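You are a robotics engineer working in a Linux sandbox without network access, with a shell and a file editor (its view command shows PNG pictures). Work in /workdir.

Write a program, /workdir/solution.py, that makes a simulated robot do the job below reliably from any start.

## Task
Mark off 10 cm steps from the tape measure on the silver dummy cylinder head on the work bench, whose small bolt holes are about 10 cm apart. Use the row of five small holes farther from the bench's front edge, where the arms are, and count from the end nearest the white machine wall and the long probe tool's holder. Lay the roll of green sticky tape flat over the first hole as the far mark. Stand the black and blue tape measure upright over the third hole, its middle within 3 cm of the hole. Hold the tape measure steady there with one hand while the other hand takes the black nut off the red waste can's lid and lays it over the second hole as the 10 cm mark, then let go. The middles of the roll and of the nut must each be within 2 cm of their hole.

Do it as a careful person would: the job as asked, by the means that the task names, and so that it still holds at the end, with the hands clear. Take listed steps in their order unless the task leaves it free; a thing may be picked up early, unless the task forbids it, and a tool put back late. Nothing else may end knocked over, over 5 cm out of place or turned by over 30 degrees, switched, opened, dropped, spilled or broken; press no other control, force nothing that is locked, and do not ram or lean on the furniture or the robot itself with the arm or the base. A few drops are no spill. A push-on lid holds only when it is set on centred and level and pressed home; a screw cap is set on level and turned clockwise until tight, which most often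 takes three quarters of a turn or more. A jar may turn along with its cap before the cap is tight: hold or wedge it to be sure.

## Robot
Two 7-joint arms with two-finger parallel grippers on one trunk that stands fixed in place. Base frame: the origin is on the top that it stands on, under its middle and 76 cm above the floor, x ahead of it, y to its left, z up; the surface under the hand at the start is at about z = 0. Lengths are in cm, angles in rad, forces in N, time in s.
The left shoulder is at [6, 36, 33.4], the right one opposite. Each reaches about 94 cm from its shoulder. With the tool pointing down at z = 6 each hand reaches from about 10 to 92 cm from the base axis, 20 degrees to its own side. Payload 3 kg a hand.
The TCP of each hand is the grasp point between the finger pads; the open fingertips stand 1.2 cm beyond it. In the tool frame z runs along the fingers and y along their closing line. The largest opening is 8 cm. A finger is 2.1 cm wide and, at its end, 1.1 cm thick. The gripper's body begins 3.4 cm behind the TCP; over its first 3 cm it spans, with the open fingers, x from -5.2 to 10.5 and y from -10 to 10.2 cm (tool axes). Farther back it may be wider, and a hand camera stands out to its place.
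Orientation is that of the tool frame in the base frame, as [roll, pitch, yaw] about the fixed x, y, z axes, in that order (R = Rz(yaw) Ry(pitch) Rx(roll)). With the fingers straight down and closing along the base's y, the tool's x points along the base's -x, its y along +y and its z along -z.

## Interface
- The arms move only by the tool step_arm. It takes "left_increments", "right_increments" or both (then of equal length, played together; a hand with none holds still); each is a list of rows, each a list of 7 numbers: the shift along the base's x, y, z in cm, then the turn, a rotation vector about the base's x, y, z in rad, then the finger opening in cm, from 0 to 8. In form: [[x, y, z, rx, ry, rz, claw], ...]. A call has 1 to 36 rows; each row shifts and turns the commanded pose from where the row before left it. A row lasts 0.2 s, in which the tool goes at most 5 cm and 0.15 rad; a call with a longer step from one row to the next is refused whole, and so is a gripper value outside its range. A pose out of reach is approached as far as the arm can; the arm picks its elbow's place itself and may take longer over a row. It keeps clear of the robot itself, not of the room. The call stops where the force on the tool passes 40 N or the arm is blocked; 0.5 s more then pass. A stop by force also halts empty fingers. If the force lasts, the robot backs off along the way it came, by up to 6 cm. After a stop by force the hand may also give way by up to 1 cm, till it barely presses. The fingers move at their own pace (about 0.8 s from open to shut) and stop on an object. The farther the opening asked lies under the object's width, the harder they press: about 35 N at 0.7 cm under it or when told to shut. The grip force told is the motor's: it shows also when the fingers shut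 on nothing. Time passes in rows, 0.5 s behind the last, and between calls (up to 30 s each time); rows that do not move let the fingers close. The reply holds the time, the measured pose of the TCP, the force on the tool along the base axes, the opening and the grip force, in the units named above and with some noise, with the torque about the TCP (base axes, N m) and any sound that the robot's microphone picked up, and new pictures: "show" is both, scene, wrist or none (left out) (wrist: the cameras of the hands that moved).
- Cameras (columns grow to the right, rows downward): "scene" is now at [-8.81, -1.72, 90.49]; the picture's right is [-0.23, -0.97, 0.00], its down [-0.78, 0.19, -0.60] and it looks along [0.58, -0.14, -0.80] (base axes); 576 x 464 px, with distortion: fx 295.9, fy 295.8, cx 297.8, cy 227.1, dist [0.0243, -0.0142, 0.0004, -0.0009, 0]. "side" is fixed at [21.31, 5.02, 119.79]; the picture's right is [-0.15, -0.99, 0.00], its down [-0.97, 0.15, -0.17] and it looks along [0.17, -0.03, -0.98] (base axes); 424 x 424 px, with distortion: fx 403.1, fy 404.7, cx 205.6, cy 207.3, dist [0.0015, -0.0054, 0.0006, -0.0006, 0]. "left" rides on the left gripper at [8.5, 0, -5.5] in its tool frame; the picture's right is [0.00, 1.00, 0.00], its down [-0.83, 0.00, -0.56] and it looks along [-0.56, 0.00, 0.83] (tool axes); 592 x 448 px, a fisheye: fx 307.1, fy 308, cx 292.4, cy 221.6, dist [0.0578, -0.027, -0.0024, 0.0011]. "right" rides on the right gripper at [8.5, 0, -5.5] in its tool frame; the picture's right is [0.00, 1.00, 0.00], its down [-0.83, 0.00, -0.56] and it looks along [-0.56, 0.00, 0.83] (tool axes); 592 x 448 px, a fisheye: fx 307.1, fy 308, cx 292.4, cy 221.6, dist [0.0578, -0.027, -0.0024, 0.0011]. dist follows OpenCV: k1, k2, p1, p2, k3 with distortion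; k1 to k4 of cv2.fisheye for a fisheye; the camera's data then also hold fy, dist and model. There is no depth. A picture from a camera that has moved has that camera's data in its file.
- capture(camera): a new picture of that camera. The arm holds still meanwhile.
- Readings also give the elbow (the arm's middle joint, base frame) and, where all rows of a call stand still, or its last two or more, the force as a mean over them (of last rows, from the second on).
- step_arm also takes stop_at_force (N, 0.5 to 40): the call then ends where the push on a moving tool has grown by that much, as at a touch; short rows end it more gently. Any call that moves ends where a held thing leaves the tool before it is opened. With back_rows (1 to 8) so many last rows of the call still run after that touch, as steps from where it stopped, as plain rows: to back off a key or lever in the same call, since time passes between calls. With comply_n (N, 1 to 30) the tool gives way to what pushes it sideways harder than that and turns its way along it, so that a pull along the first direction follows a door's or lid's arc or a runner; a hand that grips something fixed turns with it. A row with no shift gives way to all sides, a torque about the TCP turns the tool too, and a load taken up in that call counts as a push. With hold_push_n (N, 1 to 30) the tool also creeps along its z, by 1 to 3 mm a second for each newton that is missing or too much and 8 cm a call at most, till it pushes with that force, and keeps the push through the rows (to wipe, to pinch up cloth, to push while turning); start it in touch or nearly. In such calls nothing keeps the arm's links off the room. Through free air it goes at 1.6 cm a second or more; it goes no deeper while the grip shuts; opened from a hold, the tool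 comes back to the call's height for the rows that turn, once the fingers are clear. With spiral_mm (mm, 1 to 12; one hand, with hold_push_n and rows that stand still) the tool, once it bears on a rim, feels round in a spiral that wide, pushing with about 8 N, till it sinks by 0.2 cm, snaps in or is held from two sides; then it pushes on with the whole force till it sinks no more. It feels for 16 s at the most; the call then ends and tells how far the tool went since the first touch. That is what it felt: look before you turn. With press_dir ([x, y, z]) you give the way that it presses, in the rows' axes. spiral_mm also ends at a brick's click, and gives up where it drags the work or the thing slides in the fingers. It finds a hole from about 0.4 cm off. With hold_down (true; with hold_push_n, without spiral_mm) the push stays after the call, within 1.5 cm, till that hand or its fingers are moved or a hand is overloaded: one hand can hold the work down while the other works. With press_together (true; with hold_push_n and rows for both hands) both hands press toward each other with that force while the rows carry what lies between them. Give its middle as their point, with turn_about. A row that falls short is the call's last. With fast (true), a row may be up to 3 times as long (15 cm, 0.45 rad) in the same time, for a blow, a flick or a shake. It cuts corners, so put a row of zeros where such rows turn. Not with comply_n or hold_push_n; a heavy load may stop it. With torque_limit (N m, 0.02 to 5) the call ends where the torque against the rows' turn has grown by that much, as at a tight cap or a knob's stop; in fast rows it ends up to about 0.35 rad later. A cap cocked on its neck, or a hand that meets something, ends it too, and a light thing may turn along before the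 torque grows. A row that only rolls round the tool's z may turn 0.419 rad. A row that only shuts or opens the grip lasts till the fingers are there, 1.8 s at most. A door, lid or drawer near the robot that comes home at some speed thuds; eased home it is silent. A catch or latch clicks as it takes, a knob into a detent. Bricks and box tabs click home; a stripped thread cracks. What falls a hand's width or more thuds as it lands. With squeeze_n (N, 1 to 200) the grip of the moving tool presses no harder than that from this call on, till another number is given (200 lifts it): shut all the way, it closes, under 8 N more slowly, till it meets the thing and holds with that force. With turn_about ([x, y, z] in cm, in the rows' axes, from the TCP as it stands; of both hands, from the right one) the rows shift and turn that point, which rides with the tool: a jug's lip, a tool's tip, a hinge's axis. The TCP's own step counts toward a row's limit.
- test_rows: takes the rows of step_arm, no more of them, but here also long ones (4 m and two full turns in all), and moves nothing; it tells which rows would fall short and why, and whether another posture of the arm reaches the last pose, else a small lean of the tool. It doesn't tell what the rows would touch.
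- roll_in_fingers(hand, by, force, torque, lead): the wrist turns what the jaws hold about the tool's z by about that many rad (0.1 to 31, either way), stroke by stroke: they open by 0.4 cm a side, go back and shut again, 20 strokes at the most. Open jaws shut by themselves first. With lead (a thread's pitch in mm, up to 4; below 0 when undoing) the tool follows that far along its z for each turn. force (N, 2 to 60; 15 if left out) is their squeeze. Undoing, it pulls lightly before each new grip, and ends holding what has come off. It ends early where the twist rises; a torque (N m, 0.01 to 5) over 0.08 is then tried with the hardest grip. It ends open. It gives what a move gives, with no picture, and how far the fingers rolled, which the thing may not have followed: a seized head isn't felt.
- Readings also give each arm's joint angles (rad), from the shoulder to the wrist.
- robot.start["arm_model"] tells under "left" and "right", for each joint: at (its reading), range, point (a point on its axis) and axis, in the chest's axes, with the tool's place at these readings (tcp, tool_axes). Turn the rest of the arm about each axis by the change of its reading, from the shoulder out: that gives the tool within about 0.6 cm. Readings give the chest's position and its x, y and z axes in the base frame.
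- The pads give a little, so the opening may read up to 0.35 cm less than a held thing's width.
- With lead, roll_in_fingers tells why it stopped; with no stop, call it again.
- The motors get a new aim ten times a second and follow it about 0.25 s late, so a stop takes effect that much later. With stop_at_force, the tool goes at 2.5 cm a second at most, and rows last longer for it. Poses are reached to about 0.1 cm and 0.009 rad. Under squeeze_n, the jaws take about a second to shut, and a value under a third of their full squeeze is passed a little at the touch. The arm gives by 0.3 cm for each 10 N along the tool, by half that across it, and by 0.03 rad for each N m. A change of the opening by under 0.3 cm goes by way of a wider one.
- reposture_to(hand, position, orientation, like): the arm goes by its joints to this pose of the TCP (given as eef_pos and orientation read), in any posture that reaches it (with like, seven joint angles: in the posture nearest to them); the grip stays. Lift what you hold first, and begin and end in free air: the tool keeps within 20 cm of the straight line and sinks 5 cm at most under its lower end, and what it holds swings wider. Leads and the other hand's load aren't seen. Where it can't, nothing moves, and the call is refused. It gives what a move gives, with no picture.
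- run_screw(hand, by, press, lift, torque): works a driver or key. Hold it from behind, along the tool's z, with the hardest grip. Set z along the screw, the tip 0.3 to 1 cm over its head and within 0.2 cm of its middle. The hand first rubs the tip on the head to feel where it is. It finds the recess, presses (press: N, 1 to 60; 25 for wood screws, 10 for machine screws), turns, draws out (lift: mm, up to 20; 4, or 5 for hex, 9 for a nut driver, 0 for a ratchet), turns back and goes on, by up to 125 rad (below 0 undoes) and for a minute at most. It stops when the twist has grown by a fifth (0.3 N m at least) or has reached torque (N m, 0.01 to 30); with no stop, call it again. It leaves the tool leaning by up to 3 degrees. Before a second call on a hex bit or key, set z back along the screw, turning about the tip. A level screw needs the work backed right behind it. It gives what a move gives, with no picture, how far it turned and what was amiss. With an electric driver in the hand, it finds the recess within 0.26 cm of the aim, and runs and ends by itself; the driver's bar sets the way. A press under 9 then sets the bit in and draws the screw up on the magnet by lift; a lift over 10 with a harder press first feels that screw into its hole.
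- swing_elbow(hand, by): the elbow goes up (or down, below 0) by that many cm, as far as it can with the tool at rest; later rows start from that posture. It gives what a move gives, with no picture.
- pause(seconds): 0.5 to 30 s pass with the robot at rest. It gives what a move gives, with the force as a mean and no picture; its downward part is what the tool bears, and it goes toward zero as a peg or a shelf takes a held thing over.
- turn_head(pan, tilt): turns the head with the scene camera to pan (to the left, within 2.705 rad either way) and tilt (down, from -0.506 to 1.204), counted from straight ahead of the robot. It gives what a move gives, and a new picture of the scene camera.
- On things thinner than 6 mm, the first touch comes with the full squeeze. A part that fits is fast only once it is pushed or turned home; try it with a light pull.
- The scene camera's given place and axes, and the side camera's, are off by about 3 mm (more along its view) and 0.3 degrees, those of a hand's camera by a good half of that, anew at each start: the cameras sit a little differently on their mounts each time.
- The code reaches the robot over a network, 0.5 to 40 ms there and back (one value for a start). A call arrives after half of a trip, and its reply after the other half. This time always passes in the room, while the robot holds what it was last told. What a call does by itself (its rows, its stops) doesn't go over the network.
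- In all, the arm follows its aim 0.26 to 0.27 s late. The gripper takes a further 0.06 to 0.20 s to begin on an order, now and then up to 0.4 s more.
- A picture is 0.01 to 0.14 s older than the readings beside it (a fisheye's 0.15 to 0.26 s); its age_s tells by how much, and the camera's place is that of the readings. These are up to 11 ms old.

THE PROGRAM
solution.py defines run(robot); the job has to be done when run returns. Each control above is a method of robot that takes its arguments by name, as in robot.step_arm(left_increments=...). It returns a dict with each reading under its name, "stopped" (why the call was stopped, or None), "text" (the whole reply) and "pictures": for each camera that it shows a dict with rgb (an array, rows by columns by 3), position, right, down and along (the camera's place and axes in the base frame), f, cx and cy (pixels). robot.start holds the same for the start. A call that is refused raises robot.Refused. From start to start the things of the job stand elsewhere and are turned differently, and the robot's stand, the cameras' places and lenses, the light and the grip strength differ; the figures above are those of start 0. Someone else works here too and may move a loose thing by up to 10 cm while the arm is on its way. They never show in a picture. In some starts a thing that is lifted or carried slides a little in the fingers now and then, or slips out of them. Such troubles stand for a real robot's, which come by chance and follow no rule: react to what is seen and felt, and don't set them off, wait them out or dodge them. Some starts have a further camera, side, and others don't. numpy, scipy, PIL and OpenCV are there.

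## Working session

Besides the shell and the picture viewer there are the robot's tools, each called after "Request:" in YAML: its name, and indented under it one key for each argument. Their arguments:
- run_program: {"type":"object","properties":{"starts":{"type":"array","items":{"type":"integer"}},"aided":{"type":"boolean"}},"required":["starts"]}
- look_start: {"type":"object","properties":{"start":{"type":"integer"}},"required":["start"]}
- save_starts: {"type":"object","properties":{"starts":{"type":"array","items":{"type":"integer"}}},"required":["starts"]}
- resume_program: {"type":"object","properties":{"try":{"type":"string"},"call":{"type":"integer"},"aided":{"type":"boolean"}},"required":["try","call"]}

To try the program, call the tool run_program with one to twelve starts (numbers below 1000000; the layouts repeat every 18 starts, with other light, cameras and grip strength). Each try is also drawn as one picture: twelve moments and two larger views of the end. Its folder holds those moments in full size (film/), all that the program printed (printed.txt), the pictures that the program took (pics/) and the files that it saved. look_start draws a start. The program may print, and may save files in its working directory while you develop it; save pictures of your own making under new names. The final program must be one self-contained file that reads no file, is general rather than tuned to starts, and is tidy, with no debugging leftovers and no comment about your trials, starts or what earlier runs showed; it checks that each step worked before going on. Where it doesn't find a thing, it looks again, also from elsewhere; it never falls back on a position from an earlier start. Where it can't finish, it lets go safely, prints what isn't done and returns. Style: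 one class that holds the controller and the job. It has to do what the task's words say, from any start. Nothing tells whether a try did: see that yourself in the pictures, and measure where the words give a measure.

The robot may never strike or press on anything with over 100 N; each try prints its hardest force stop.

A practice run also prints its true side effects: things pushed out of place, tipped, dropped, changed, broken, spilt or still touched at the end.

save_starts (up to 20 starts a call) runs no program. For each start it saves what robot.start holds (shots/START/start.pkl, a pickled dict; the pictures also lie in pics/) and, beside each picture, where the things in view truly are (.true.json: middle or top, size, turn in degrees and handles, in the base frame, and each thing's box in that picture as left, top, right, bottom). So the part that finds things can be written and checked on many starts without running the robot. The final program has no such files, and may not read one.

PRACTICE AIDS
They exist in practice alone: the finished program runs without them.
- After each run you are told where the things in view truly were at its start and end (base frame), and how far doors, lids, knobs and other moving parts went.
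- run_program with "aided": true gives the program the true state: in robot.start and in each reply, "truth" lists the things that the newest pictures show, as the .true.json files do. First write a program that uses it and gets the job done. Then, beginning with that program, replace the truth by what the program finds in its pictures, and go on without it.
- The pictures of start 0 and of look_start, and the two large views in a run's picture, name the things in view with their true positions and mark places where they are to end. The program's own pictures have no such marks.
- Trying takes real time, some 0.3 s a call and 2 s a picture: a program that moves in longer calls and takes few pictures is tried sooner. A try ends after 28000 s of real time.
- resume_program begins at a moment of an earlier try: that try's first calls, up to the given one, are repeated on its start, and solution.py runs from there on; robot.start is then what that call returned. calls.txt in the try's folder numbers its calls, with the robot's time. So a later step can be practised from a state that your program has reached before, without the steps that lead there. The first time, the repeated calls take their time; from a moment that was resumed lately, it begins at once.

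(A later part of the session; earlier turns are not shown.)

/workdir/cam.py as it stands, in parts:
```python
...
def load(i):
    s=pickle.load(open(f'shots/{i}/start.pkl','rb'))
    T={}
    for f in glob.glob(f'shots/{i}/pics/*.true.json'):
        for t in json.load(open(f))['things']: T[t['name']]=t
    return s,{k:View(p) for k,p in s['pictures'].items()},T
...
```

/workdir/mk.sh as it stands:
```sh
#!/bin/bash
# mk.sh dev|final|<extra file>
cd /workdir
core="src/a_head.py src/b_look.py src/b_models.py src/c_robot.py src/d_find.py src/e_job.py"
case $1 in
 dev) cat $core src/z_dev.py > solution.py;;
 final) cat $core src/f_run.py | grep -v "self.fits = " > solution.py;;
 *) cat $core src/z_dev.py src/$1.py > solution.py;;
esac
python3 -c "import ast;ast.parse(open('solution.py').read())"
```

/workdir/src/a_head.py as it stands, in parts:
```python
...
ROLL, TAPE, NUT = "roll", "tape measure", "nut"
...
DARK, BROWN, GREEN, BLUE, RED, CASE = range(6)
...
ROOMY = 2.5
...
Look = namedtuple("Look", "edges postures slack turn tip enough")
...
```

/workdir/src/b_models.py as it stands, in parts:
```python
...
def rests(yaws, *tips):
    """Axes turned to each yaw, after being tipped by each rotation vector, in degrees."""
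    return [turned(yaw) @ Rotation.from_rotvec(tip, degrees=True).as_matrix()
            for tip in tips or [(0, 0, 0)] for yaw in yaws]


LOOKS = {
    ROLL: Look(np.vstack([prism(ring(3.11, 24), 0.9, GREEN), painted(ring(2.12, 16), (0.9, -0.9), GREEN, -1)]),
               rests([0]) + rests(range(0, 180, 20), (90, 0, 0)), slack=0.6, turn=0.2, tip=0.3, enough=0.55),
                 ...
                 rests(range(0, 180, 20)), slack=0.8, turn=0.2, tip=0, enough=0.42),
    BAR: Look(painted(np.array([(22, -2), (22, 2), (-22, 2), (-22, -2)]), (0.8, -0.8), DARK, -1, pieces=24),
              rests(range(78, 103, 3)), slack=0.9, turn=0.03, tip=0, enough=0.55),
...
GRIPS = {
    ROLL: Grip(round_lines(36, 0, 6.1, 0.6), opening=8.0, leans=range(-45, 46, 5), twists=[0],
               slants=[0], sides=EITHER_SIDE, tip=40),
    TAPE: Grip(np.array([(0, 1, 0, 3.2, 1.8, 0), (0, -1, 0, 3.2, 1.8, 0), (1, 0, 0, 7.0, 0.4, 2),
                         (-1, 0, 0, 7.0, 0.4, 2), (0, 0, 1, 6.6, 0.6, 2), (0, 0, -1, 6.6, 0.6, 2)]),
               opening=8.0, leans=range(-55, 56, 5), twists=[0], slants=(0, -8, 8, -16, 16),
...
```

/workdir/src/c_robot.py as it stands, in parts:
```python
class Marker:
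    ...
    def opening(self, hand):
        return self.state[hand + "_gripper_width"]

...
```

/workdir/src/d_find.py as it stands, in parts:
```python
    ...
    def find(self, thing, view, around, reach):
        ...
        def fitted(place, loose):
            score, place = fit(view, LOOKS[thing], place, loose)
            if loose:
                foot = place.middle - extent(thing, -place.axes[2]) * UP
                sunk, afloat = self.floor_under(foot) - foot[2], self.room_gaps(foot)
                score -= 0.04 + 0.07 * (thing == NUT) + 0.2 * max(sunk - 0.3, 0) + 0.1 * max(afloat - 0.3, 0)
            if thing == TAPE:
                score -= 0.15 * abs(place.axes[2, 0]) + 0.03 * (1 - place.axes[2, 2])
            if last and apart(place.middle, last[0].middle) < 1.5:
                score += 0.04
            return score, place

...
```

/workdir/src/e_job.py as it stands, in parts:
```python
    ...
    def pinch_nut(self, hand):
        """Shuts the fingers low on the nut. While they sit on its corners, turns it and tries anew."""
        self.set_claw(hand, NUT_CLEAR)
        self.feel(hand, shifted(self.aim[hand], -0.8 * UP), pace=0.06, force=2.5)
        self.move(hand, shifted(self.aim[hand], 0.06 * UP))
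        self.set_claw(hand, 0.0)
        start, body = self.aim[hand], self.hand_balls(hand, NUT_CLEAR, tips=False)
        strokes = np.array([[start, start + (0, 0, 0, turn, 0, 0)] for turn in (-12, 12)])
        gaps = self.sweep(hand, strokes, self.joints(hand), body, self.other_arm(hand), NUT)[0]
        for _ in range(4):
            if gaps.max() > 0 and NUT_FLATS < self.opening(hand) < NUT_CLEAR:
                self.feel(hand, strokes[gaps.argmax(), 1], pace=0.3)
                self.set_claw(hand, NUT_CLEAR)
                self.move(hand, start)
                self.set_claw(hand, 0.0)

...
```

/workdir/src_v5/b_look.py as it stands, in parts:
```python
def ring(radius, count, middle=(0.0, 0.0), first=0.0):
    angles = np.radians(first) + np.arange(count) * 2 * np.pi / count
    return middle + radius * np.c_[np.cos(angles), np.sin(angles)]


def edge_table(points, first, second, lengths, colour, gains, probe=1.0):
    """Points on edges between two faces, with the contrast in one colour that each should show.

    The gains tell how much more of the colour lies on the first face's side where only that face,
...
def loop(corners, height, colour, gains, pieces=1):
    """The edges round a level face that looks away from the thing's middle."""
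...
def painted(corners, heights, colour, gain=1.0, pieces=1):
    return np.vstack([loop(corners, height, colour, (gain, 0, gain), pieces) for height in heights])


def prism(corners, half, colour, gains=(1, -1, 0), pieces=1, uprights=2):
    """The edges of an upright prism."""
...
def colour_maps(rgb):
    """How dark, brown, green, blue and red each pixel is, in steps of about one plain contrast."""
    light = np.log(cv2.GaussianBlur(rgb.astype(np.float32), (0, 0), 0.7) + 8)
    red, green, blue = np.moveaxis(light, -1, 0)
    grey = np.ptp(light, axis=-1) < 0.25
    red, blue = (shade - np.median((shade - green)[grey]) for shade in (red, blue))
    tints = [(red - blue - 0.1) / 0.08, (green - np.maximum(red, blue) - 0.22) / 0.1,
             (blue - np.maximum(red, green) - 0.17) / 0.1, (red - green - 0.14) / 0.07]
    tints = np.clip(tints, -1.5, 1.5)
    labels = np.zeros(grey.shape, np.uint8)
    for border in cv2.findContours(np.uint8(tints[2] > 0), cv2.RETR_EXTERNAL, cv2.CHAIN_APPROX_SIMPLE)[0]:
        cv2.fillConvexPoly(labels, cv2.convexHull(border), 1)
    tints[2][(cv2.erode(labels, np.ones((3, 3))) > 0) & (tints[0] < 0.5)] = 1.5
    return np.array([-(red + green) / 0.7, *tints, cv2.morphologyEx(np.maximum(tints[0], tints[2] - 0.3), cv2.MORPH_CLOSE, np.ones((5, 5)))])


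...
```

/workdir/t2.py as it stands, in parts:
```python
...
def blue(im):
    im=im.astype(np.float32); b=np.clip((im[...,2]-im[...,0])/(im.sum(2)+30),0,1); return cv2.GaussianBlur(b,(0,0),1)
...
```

```bash
cd /workdir && cat res.sh; grep "STEP" runs/015_start37/log.txt; grep -c TROUBLE runs/015_start37/log.txt; cat > src/z_twist.py <<'EOF'

GRIPS[NUT]=GRIPS[NUT]._replace(twists=(-26,26))
EOF
```

```text
#!/bin/bash
# res.sh <run dir> <call> [extra]  -> solution.py that resumes with the saved state
cd /workdir; ./mk.sh ${3:-dev}
python3 -c "
import base64;n=$2;print('RESUME=(%d,%r)'%(n,base64.b64encode(open('$1/state%03d.pkl'%n,'rb').read()).decode()))" >> solution.py
STEP call 8 t 11.4 missing ['roll', 'tape measure', 'nut'] steady False cpu 30
STEP call 27 t 119.0 missing ['tape measure', 'nut'] steady False cpu 76
STEP call 44 t 198.6 missing ['nut'] steady False cpu 125
STEP call 58 t 248.1 missing ['nut'] steady True cpu 139
STEP call 86 t 338.9 missing [] steady True cpu 178
STEP call 90 t 353.1 missing [] steady False cpu 178
0
```

```bash
cd /workdir && ./res.sh runs/015_start37 58 z_twist && tail -c 300 solution.py | cut -c1-100
```

```text
jZ0CQ/bU/AX7HXLjh7z9rJTBa6TYaPwAAAAAAAAAA/U/p6OI2Gj8kzlD9///vv5R0lGJqRQEAAGgGaAlLAIWUaAuHlFKUKEsBSwO
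```

Request:
resume_program:
  try: "015_start37"
  call: 58
  aided: true

```text
start 37: the program ran to its end; ended at 391 s after 49 calls; force stops 0; side effects: none; picture: runs/016_start37/film.png
truly, at the start (base frame, cm): insulating tape middle [59.4, -1.2, 1.0], turned 159.0 degrees; dummy head on the bench middle [33.0, -31.7, 8.3], turned -90.0 degrees; tape measure middle [58.9, -19.3, 3.3], turned -90.0 degrees; black nut middle [48.1, 28.5, 26.4], turned -65.0 degrees; waste can lid middle [47.0, 29.8, 27.5], turned to -0.0 degrees (shut 0.0, open 98.0); probe tool zero button middle [21.8, 5.3, 25.6], slid to -0.0 (shut 0.0, open 0.4); probe tool slide switch middle [21.8, 9.7, 25.6], slid to 0.0 (shut 0.0, open 1.2); multi-probe tool middle [23.1, 18.5, 21.4], turned -90.0 degrees; red waste can middle [47.0, 30.3, 13.7], turned -90.0 degrees; right seat foot middle [22.0, 4.1, 13.0], slid to -0.0 (shut 0.0, open 0.3); steel oil pot middle [40.0, 1.1, 3.0], turned -90.0 degrees; fourth probe middle [22.0, 8.9, 8.5], slid to -0.0 (shut 0.0, open 1.4); sponge middle [35.0, 11.1, 1.6]; fifth probe middle [22.0, -0.7, 8.5], slid to -0.0 (shut 0.0, open 1.4); third probe middle [22.0, 18.5, 8.5], slid to -0.0 (shut 0.0, open 1.4)
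truly, at the end (base frame, cm): insulating tape middle [37.8, -11.2, 12.4], turned 161.0 degrees; dummy head on the bench middle [33.0, -31.7, 8.3], turned -90.0 degrees; tape measure middle [37.6, -30.8, 14.7], turned -90.0 degrees; black nut middle [37.8, -21.2, 11.8], turned -150.0 degrees; waste can lid middle [47.0, 29.7, 27.5], turned to -0.0 degrees (shut 0.0, open 98.0); probe tool slide switch middle [21.8, 9.7, 25.6], slid to 0.0 (shut 0.0, open 1.2); probe tool zero button middle [21.8, 5.3, 25.6], slid to -0.0 (shut 0.0, open 0.4); multi-probe tool middle [23.1, 18.5, 21.4], turned -90.0 degrees; red waste can middle [47.0, 30.2, 13.7], turned -91.0 degrees; third probe middle [22.0, 18.5, 8.5], slid to -0.0 (shut 0.0, open 1.4); fourth probe middle [22.0, 8.9, 8.5], slid to -0.0 (shut 0.0, open 1.4); second probe middle [22.0, 28.1, 8.5], slid to -0.0 (shut 0.0, open 1.4); sponge middle [35.0, 11.1, 1.6]; setting bar middle [50.0, -30.9, 0.8], turned -89.0 degrees; fifth probe middle [22.0, -0.7, 8.5], slid to -0.0 (shut 0.0, open 1.4); head bolt middle [40.0, -61.8, 7.7], turned 2.0 degrees
truly, parts that move: waste can lid turns from 0 (shut) to 98 (open) degrees: -0 at the start, -0 to -0 on the way, -0 at the end; probe tool zero button slides from 0 (shut) to 4 (open) mm: -0 at the start, -0 to -0 on the way, -0 at the end; probe tool slide switch slides from 0 (shut) to 12 (open) mm: 0 at the start, 0 to 0 on the way, 0 at the end; right seat foot slides from 0 (shut) to 3 (open) mm: -0 at the start, -0 to -0 on the way, -0 at the end; fourth probe slides from 0 (shut) to 14 (open) mm: -0 at the start, -0 to -0 on the way, -0 at the end; fifth probe slides from 0 (shut) to 14 (open) mm: -0 at the start, -0 to -0 on the way, -0 at the end; third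 probe slides from 0 (shut) to 14 (open) mm: -0 at the start, -0 to -0 on the way, -0 at the end; left seat foot slides from 0 (shut) to 3 (open) mm: -0 at the start, -0 to -0 on the way, -0 at the end
Done: the roll, the nut and the tape measure mark the first three holes.
END t 390.9 cpu 49 hole1 [37.9, -11.3, 11.4]
```

```bash
cd /workdir && sed 's/ q \[[^]]*\]//' runs/016_start37/log.txt | cut -c1-140 | head -48
```

```text
STEP call 58 t 248.1 missing ['nut'] steady True cpu 1
 choose left nut [47.82, 28.55, 27.47, -42.9, 4.0, 0.0] [[42.0, 27.0, 55.0, 0.0], [43.0, 27.0, 51.0, -9.0], [44.0, 28.0, 48.0, -17.0], [45.0
  t254.1 left [41.9, 27.01, 54.97, 0.1, -10.2, -0.03] w3.04 F[0.0, 0.1, 0.4] M[0.04, 0.0, 0.01]  
  t259.0 left [47.29, 28.98, 36.43, -42.55, 3.9, -0.09] w3.04 F[-0.3, 0.2, -0.8] M[0.01, 0.02, 0.05]  
  t260.4 left [47.29, 28.98, 36.44, -42.55, 3.9, -0.09] w3.04 F[-0.1, 0.8, 0.1] M[-0.04, 0.01, -0.04]  
 find#1 nut 0.84/0.30 [48.01, 28.31, 26.38] yaw 51 tilt 0 | err [-0.09, -0.19, -0.02] yaw -65.0 tilt 0
  t265.0 left [47.74, 28.69, 29.96, -42.55, 3.9, -0.09] w3.04 F[0.1, 0.3, -0.5] M[-0.02, -0.02, -0.03]  
 find#2 nut 0.92/0.46 [48.06, 28.31, 26.38] yaw -2 tilt 0 | err [-0.04, -0.19, -0.02] yaw -65.0 tilt 0
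  t268.1 left [47.69, 28.7, 29.95, -42.55, 3.9, -0.09] w3.04 F[0.2, -0.3, -0.4] M[0.01, -0.01, 0.01]  
  t269.8 left [47.64, 28.62, 28.33, -42.55, 3.9, -0.09] w3.04 F[0.5, -0.3, -0.1] M[-0.01, -0.03, 0.01]  
  t272.9 left [47.69, 28.6, 27.62, -42.55, 3.9, -0.09] w3.04 F[-0.6, -0.1, 0.7] M[0.0, 0.0, -0.02] stopped in row 13 (left hand): the force 
  t274.2 left [47.69, 28.6, 27.62, -42.55, 3.9, -0.09] w2.12 F[0.1, -0.8, 0.1] M[0.04, 0.01, -0.01]  
  t276.4 left [47.7, 28.61, 27.38, -42.55, 3.9, -0.09] w2.12 F[0.5, 0.4, 1.6] M[0.03, -0.01, -0.02] stopped in row 8 (left hand): the force 
  t277.7 left [47.62, 28.63, 27.39, -42.55, 3.9, -0.09] w2.13 F[0.1, 0.4, 0.6] M[-0.01, 0.0, 0.03]  
  t279.2 left [47.62, 28.63, 27.4, -42.55, 3.9, -0.09] w1.75 F[0.7, -0.4, 0.2] M[-0.03, 0.01, 0.02]  
  t282.0 left [47.71, 28.51, 27.45, -54.7, 4.01, -0.02] w1.75 F[0.3, 0.3, -0.1] M[-0.04, 0.01, -0.02]  
  t283.2 left [47.71, 28.5, 27.45, -54.7, 4.01, -0.02] w2.15 F[0.0, -0.2, -0.7] M[-0.01, 0.01, -0.02]  
  t285.1 left [47.66, 28.6, 27.47, -42.78, 4.01, -0.03] w2.15 F[-0.5, 0.3, 0.1] M[0.01, -0.03, 0.01]  
  t286.6 left [47.65, 28.6, 27.47, -42.78, 4.01, -0.09] w1.79 F[0.2, -0.4, -0.2] M[0.01, 0.01, 0.03]  
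  t288.7 left [47.68, 28.56, 27.46, -49.2, 4.01, -0.03] w1.79 F[-0.3, -0.3, 0.6] M[-0.02, -0.01, -0.04] stopped in row 8 (left hand): the fo
  t289.9 left [47.68, 28.56, 27.45, -49.2, 4.01, -0.03] w2.16 F[0.0, 0.0, 0.1] M[0.0, -0.03, 0.01]  
  t291.4 left [47.57, 28.69, 27.43, -42.77, 4.01, 0.03] w2.16 F[-0.2, -0.8, -0.3] M[0.03, 0.03, 0.01]  
  t292.8 left [47.57, 28.69, 27.44, -42.77, 4.01, 0.03] w1.72 F[0.1, 0.1, 1.0] M[0.0, 0.01, 0.0]  
  t294.9 left [47.58, 28.65, 27.44, -49.31, 4.18, -0.03] w1.72 F[0.3, 0.5, 1.9] M[-0.01, 0.0, 0.02] stopped in row 8 (left hand): the force 
  t296.0 left [47.58, 28.65, 27.43, -49.31, 4.18, -0.03] w2.18 F[0.1, -0.3, 0.0] M[-0.04, 0.0, 0.0]  
  t297.6 left [47.68, 28.57, 27.5, -42.37, 4.18, 0.02] w2.18 F[0.0, -0.8, 0.6] M[0.02, -0.01, 0.01]  
  t298.9 left [47.68, 28.57, 27.49, -42.37, 4.18, 0.02] w1.56 F[-0.4, 0.2, -0.5] M[0.01, 0.02, 0.0]  
  t300.6 left [47.33, 29.22, 27.47, -42.37, 4.18, 0.02] w1.56 F[-0.2, 0.1, 0.8] M[0.01, 0.01, 0.06] stopped in row 6 (left hand): the force 
  t301.7 left [47.33, 29.22, 27.47, -42.37, 4.18, 0.02] w2.17 F[-0.5, 0.9, -0.4] M[-0.02, -0.01, -0.01]  
  t303.3 left [47.3, 29.08, 27.27, -42.49, 4.18, -0.03] w2.17 F[-0.4, 0.7, 1.0] M[-0.01, 0.03, -0.03] stopped in row 5 (left hand): the forc
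  t304.6 left [47.33, 29.09, 27.38, -42.37, 4.24, 0.03] w2.17 F[0.1, -0.5, 0.5] M[0.0, 0.0, 0.02]  
  t305.9 left [47.33, 29.1, 27.37, -42.49, 4.18, 0.03] w1.53 F[0.1, 0.0, 0.5] M[0.01, 0.01, 0.04]  
 choose left nut [37.85, -20.52, 12.79, -90.08, 4.18, -0.0] [[47.0, 29.0, 30.0, -42.0], [47.0, 29.0, 36.0, -53.0], [46.0, 10.0, 31.0, -83.0]
  t346.1 left [37.82, -20.43, 15.1, -89.87, 3.78, 0.09] w1.53 F[-0.4, -0.5, 0.2] M[0.04, 0.0, 0.0]  
  t347.8 left [37.92, -20.44, 13.87, -89.87, 3.72, 0.09] w1.53 F[-0.9, -0.6, 0.0] M[0.0, 0.02, 0.04]  
  t351.2 left [37.73, -20.53, 12.79, -89.87, 3.78, 0.09] w1.53 F[1.0, 0.3, 0.1] M[-0.01, 0.01, -0.04] stopped in row 14 (left hand): the for
  t352.4 left [37.85, -20.54, 12.78, -89.98, 3.9, 0.09] w1.53 F[-0.6, 0.8, 1.6] M[0.02, 0.01, -0.02] stopped in row 4 (left hand): the force
  t353.8 left [37.85, -20.54, 12.78, -89.98, 3.9, 0.09] w3.18 F[-0.3, 0.1, 0.3] M[0.03, 0.0, 0.0]  
  t356.9 left [37.88, -19.88, 21.68, -89.98, 3.9, 0.09] w3.18 F[0.0, 0.0, 0.8] M[0.07, 0.03, 0.02]  
 find#3 nut 0.92/0.61 [37.69, -21.2, 11.78] yaw 31 tilt 0 | err [-0.11, -0.0, -0.02] yaw -150.0 tilt 0
STEP call 98 t 356.9 missing [] steady True cpu 40
  t367.0 left [40.89, 16.0, 43.18, -0.06, -10.08, -0.2] w3.18 F[0.0, -0.2, -0.9] M[-0.02, 0.0, 0.02]  
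  t368.5 right [37.58, -31.33, 16.24, 90.25, 17.82, -0.09] w5.97 F[-0.4, 0.0, -0.5] M[0.01, 0.0, -0.02]  
  t371.5 right [37.59, -34.13, 24.78, 90.25, 17.82, -0.09] w5.97 F[-0.3, 0.7, 0.1] M[-0.01, 0.02, -0.01]  
STEP call 102 t 371.5 missing [] steady False cpu 41
  t378.8 right [37.73, -20.8, 29.36, 0.09, -0.29, 0.02] w5.97 F[-0.2, 0.4, -0.4] M[-0.03, 0.01, 0.0]  
 find#4 roll 1.02/0.45 [37.93, -11.1, 12.3] yaw -7 tilt 0 | err [0.13, 0.1, -0.1] yaw 161.0 tilt 0
 find#4 tape measure 0.71/0.18 [37.76, -30.76, 14.73] yaw -89 tilt 4 | err [0.16, 0.04, 0.03] yaw -90.0 tilt 1
```

```bash
cd /workdir && python3 - <<'EOF'
def sub(f,a,b):
    s=open(f).read(); assert s.count(a)==1,(f,a,s.count(a)); open(f,'w').write(s.replace(a,b))
sub('src/e_job.py','strokes[gaps.argmax(), 1], pace=0.3)','strokes[gaps.argmax(), 1], pace=0.3, force=5.0)')
sub('src/b_look.py','''    return np.array([-(red + green) / 0.7, *tints, cv2.morphologyEx(np.maximum(tints[0], tints[2] - 0.3), cv2.MORPH_CLOSE, np.ones((5, 5)))])
''','''    case = cv2.morphologyEx(np.maximum(tints[0], tints[2] - 0.3), cv2.MORPH_CLOSE, np.ones((5, 5)))
    return np.array([-(red + green) / 0.7, *tints, case])
''')
sub('src/b_look.py','''    """How dark, brown, green, blue and red each pixel is, in steps of about one plain contrast."""
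''','''    """How dark, brown, green, blue, red and like the tape measure's case each pixel is.

    A step of one is about a plain contrast. Print on a blue face counts as blue.
    """
''')
sub('src/d_find.py','''                score -= 0.04 + 0.07 * (thing == NUT) + 0.2 * max(sunk - 0.3, 0) + 0.1 * max(afloat - 0.3, 0)
''','''                score -= 0.11 if thing == NUT else 0.04
                score -= 0.2 * max(sunk - 0.3, 0) + 0.1 * max(afloat - 0.3, 0)
''')
EOF
./mk.sh final; awk 'length>108{print FILENAME": "FNR": "length": "$0}' solution.py; python3 -m pyflakes solution.py 2>&1 | head; python3 - <<'EOF'
import ast,re
s=open('/workdir/solution.py').read(); t=ast.parse(s)
names=set()
for n in ast.walk(t):
    if isinstance(n,(ast.FunctionDef,ast.ClassDef)): names.add(n.name)
for n in t.body:
    if isinstance(n,ast.Assign):
        for x in ast.walk(n.targets[0]):
            if isinstance(x,ast.Name): names.add(x.id)
    if isinstance(n,(ast.Import,ast.ImportFrom)):
        for a in n.names: names.add(a.asname or a.name)
print([n for n in names if len(re.findall(r'\b'+n+r'\b',s))<2], len(s.splitlines()))
EOF
```

```text
solution.py: 265: 110:     return np.c_[edges[:, :3] @ axes.T + middle, edges[:, 3:6] @ axes.T, edges[:, 6:9] @ axes.T, edges[:, 9:]]
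solution.py: 339: 111:         return place.middle + changes[..., :3], Rotation.from_rotvec(changes[..., 3:]).as_matrix() @ place.axes
solution.py: 378: 111:     ROLL: Look(np.vstack([prism(ring(3.11, 24), 0.9, GREEN), painted(ring(2.12, 16), (0.9, -0.9), GREEN, -1)]),
solution.py: 379: 109:                rests([0]) + rests(range(0, 180, 20), (90, 0, 0)), slack=0.6, turn=0.2, tip=0.3, enough=0.55),
solution.py: 388: 115:                          loop(ring(8.5, 32), 12.3, RED, (0, 0, -1)), loop(ring(8.5, 32), 14.2, BROWN, (1, 0, 0))]),
solution.py: 393: 109:     SPONGE: Look(prism(np.array([(4.8, -3.5), (4.8, 3.5), (-4.8, 3.5), (-4.8, -3.5)]), 1.6, GREEN, pieces=6),
solution.py: 790: 110:         return np.where(gaps > 0.1, 1.5 * np.maximum(1 - gaps, 0) + 0.5 * np.maximum(ROOMY - gaps, 0), np.inf)
solution.py: 1071: 111:         return load if -0.4 - 0.04 * load.width < self.opening(hand) - load.width < 0.09 * load.width else None
python3.13: No module named pyflakes
['__init__'] 1250
```

```bash
cd /workdir && python3 - <<'EOF'
def sub(f,a,b):
    s=open(f).read(); assert s.count(a)==1,(f,a,s.count(a)); open(f,'w').write(s.replace(a,b))
sub('src/b_look.py','''    return np.c_[edges[:, :3] @ axes.T + middle, edges[:, 3:6] @ axes.T, edges[:, 6:9] @ axes.T, edges[:, 9:]]
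''','''    points, first, second = (edges[:, column:column + 3] @ axes.T for column in (0, 3, 6))
    return np.c_[points + middle, first, second, edges[:, 9:]]
''')
sub('src/b_look.py','''        return place.middle + changes[..., :3], Rotation.from_rotvec(changes[..., 3:]).as_matrix() @ place.axes
''','''        turns = Rotation.from_rotvec(changes[..., 3:]).as_matrix()
        return place.middle + changes[..., :3], turns @ place.axes
''')
sub('src/b_models.py','''    ROLL: Look(np.vstack([prism(ring(3.11, 24), 0.9, GREEN), painted(ring(2.12, 16), (0.9, -0.9), GREEN, -1)]),
               rests([0]) + rests(range(0, 180, 20), (90, 0, 0)), slack=0.6, turn=0.2, tip=0.3, enough=0.55),
''','''    ROLL: Look(np.vstack([prism(ring(3.11, 24), 0.9, GREEN),
                          painted(ring(2.12, 16), (0.9, -0.9), GREEN, -1)]),
               rests([0]) + rests(range(0, 180, 20), (90, 0, 0)),
               slack=0.6, turn=0.2, tip=0.3, enough=0.55),
''')
sub('src/b_models.py','''                         loop(ring(8.5, 32), 12.3, RED, (0, 0, -1)), loop(ring(8.5, 32), 14.2, BROWN, (1, 0, 0))]),
''','''                         loop(ring(8.5, 32), 12.3, RED, (0, 0, -1)),
                         loop(ring(8.5, 32), 14.2, BROWN, (1, 0, 0))]),
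''')
sub('src/b_models.py','''prism(np.array([(4.8, -3.5), (4.8, 3.5), (-4.8, 3.5), (-4.8, -3.5)]), 1.6''','''prism(rectangle(4.8, 3.5), 1.6''')
sub('src/b_models.py','''painted(np.array([(22, -2), (22, 2), (-22, 2), (-22, -2)]), (0.8''','''painted(rectangle(22, 2), (0.8''')
sub('src/b_models.py','''LOOKS = {
''','''# How each thing looks: its edges, the postures in which it may rest, how far a first guess may be
# off in place, turn and tip, and the match that is enough to count as seen.
LOOKS = {
''')
sub('src/a_head.py','''    return middle + radius * np.c_[np.cos(angles), np.sin(angles)]
''','''    return middle + radius * np.c_[np.cos(angles), np.sin(angles)]


def rectangle(half_length, half_width):
    return np.array([(1, -1), (1, 1), (-1, 1), (-1, -1)]) * (half_length, half_width)
''')
sub('src/c_robot.py','''        return np.where(gaps > 0.1, 1.5 * np.maximum(1 - gaps, 0) + 0.5 * np.maximum(ROOMY - gaps, 0), np.inf)
''','''        costs = 1.5 * np.maximum(1 - gaps, 0) + 0.5 * np.maximum(ROOMY - gaps, 0)
        return np.where(gaps > 0.1, costs, np.inf)
''')
sub('src/e_job.py','''        return load if -0.4 - 0.04 * load.width < self.opening(hand) - load.width < 0.09 * load.width else None
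''','''        return load if 0.96 * load.width - 0.4 < self.opening(hand) < 1.09 * load.width else None
''')
EOF
./mk.sh final; awk 'length>108' solution.py; OMP_NUM_THREADS=1 timeout 500 python3 mock.py 3 | cut -c1-300; grep -n "fits =" solution.py; tail -5 solution.py; cp -r src src_v6
```

```text
        return np.where(gaps > 0.1, 1.5 * np.maximum(1 - gaps, 0) + 0.5 * np.maximum(ROOMY - gaps, 0), np.inf)
        return load if -0.4 - 0.04 * load.width < self.opening(hand) - load.width < 0.09 * load.width else None
875:        fits = sorted((fitted(place, loose) for place in [*last, *self.guesses(thing, view, around, reach)]
            print("Done: the roll, the nut and the tape measure mark the first three holes.")


def run(robot):
    Marker(robot).run()Traceback (most recent call last):
  File "<stdin>", line 29, in <module>
  File "<stdin>", line 2, in sub
AssertionError: ('src/a_head.py', '    return middle + radius * np.c_[np.cos(angles), np.sin(angles)]\n', 0)
Traceback (most recent call last):
  File "/workdir/mock.py", line 4, in <module>
    exec(compile(src,'all','exec')); open('v/all.py','w').write(src)
    ~~~~^^^^^^^^^^^^^^^^^^^^^^^^^^^
  File "all", line 400, in <module>
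NameError: name 'rectangle' is not defined
```

```bash
cd /workdir && python3 - <<'EOF'
def sub(f,a,b):
    s=open(f).read(); assert s.count(a)==1,(f,a,s.count(a)); open(f,'w').write(s.replace(a,b))
sub('src/b_look.py','''    return middle + radius * np.c_[np.cos(angles), np.sin(angles)]
''','''    return middle + radius * np.c_[np.cos(angles), np.sin(angles)]


def rectangle(half_length, half_width):
    return np.array([(1, -1), (1, 1), (-1, 1), (-1, -1)]) * (half_length, half_width)
''')
sub('src/c_robot.py','''        return np.where(gaps > 0.1, 1.5 * np.maximum(1 - gaps, 0) + 0.5 * np.maximum(ROOMY - gaps, 0), np.inf)
''','''        costs = 1.5 * np.maximum(1 - gaps, 0) + 0.5 * np.maximum(ROOMY - gaps, 0)
        return np.where(gaps > 0.1, costs, np.inf)
''')
sub('src/e_job.py','''        return load if -0.4 - 0.04 * load.width < self.opening(hand) - load.width < 0.09 * load.width else None
''','''        return load if 0.96 * load.width - 0.4 < self.opening(hand) < 1.09 * load.width else None
''')
EOF
./mk.sh final; awk 'length>108' solution.py; OMP_NUM_THREADS=1 timeout 500 python3 mock.py 3 | cut -c1-300; rm -rf src_v6; cp -r src src_v6
```

```text
Done: the roll, the nut and the tape measure mark the first three holes.
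3 r9s | roll r6.1[-14, 0, 0] 1.0/1.0 22s ->[-5, 0, 0] [[56, 20, 4], [51, 11, 12], [51, 9, 14], [49, 7, 14], [47, 0, 19], [38, -6, 15]] top19 1.0/3.1 23s r4s | tape r3.2[90, 0, 0] 2.5/2.2 1s ->[90, 0, 0] [[55, -19, 7], [54, -18, 11], [50, -20, 13], [49, -25, 18], [46, -26, 19], [38, -26, 19]] top19 2
```

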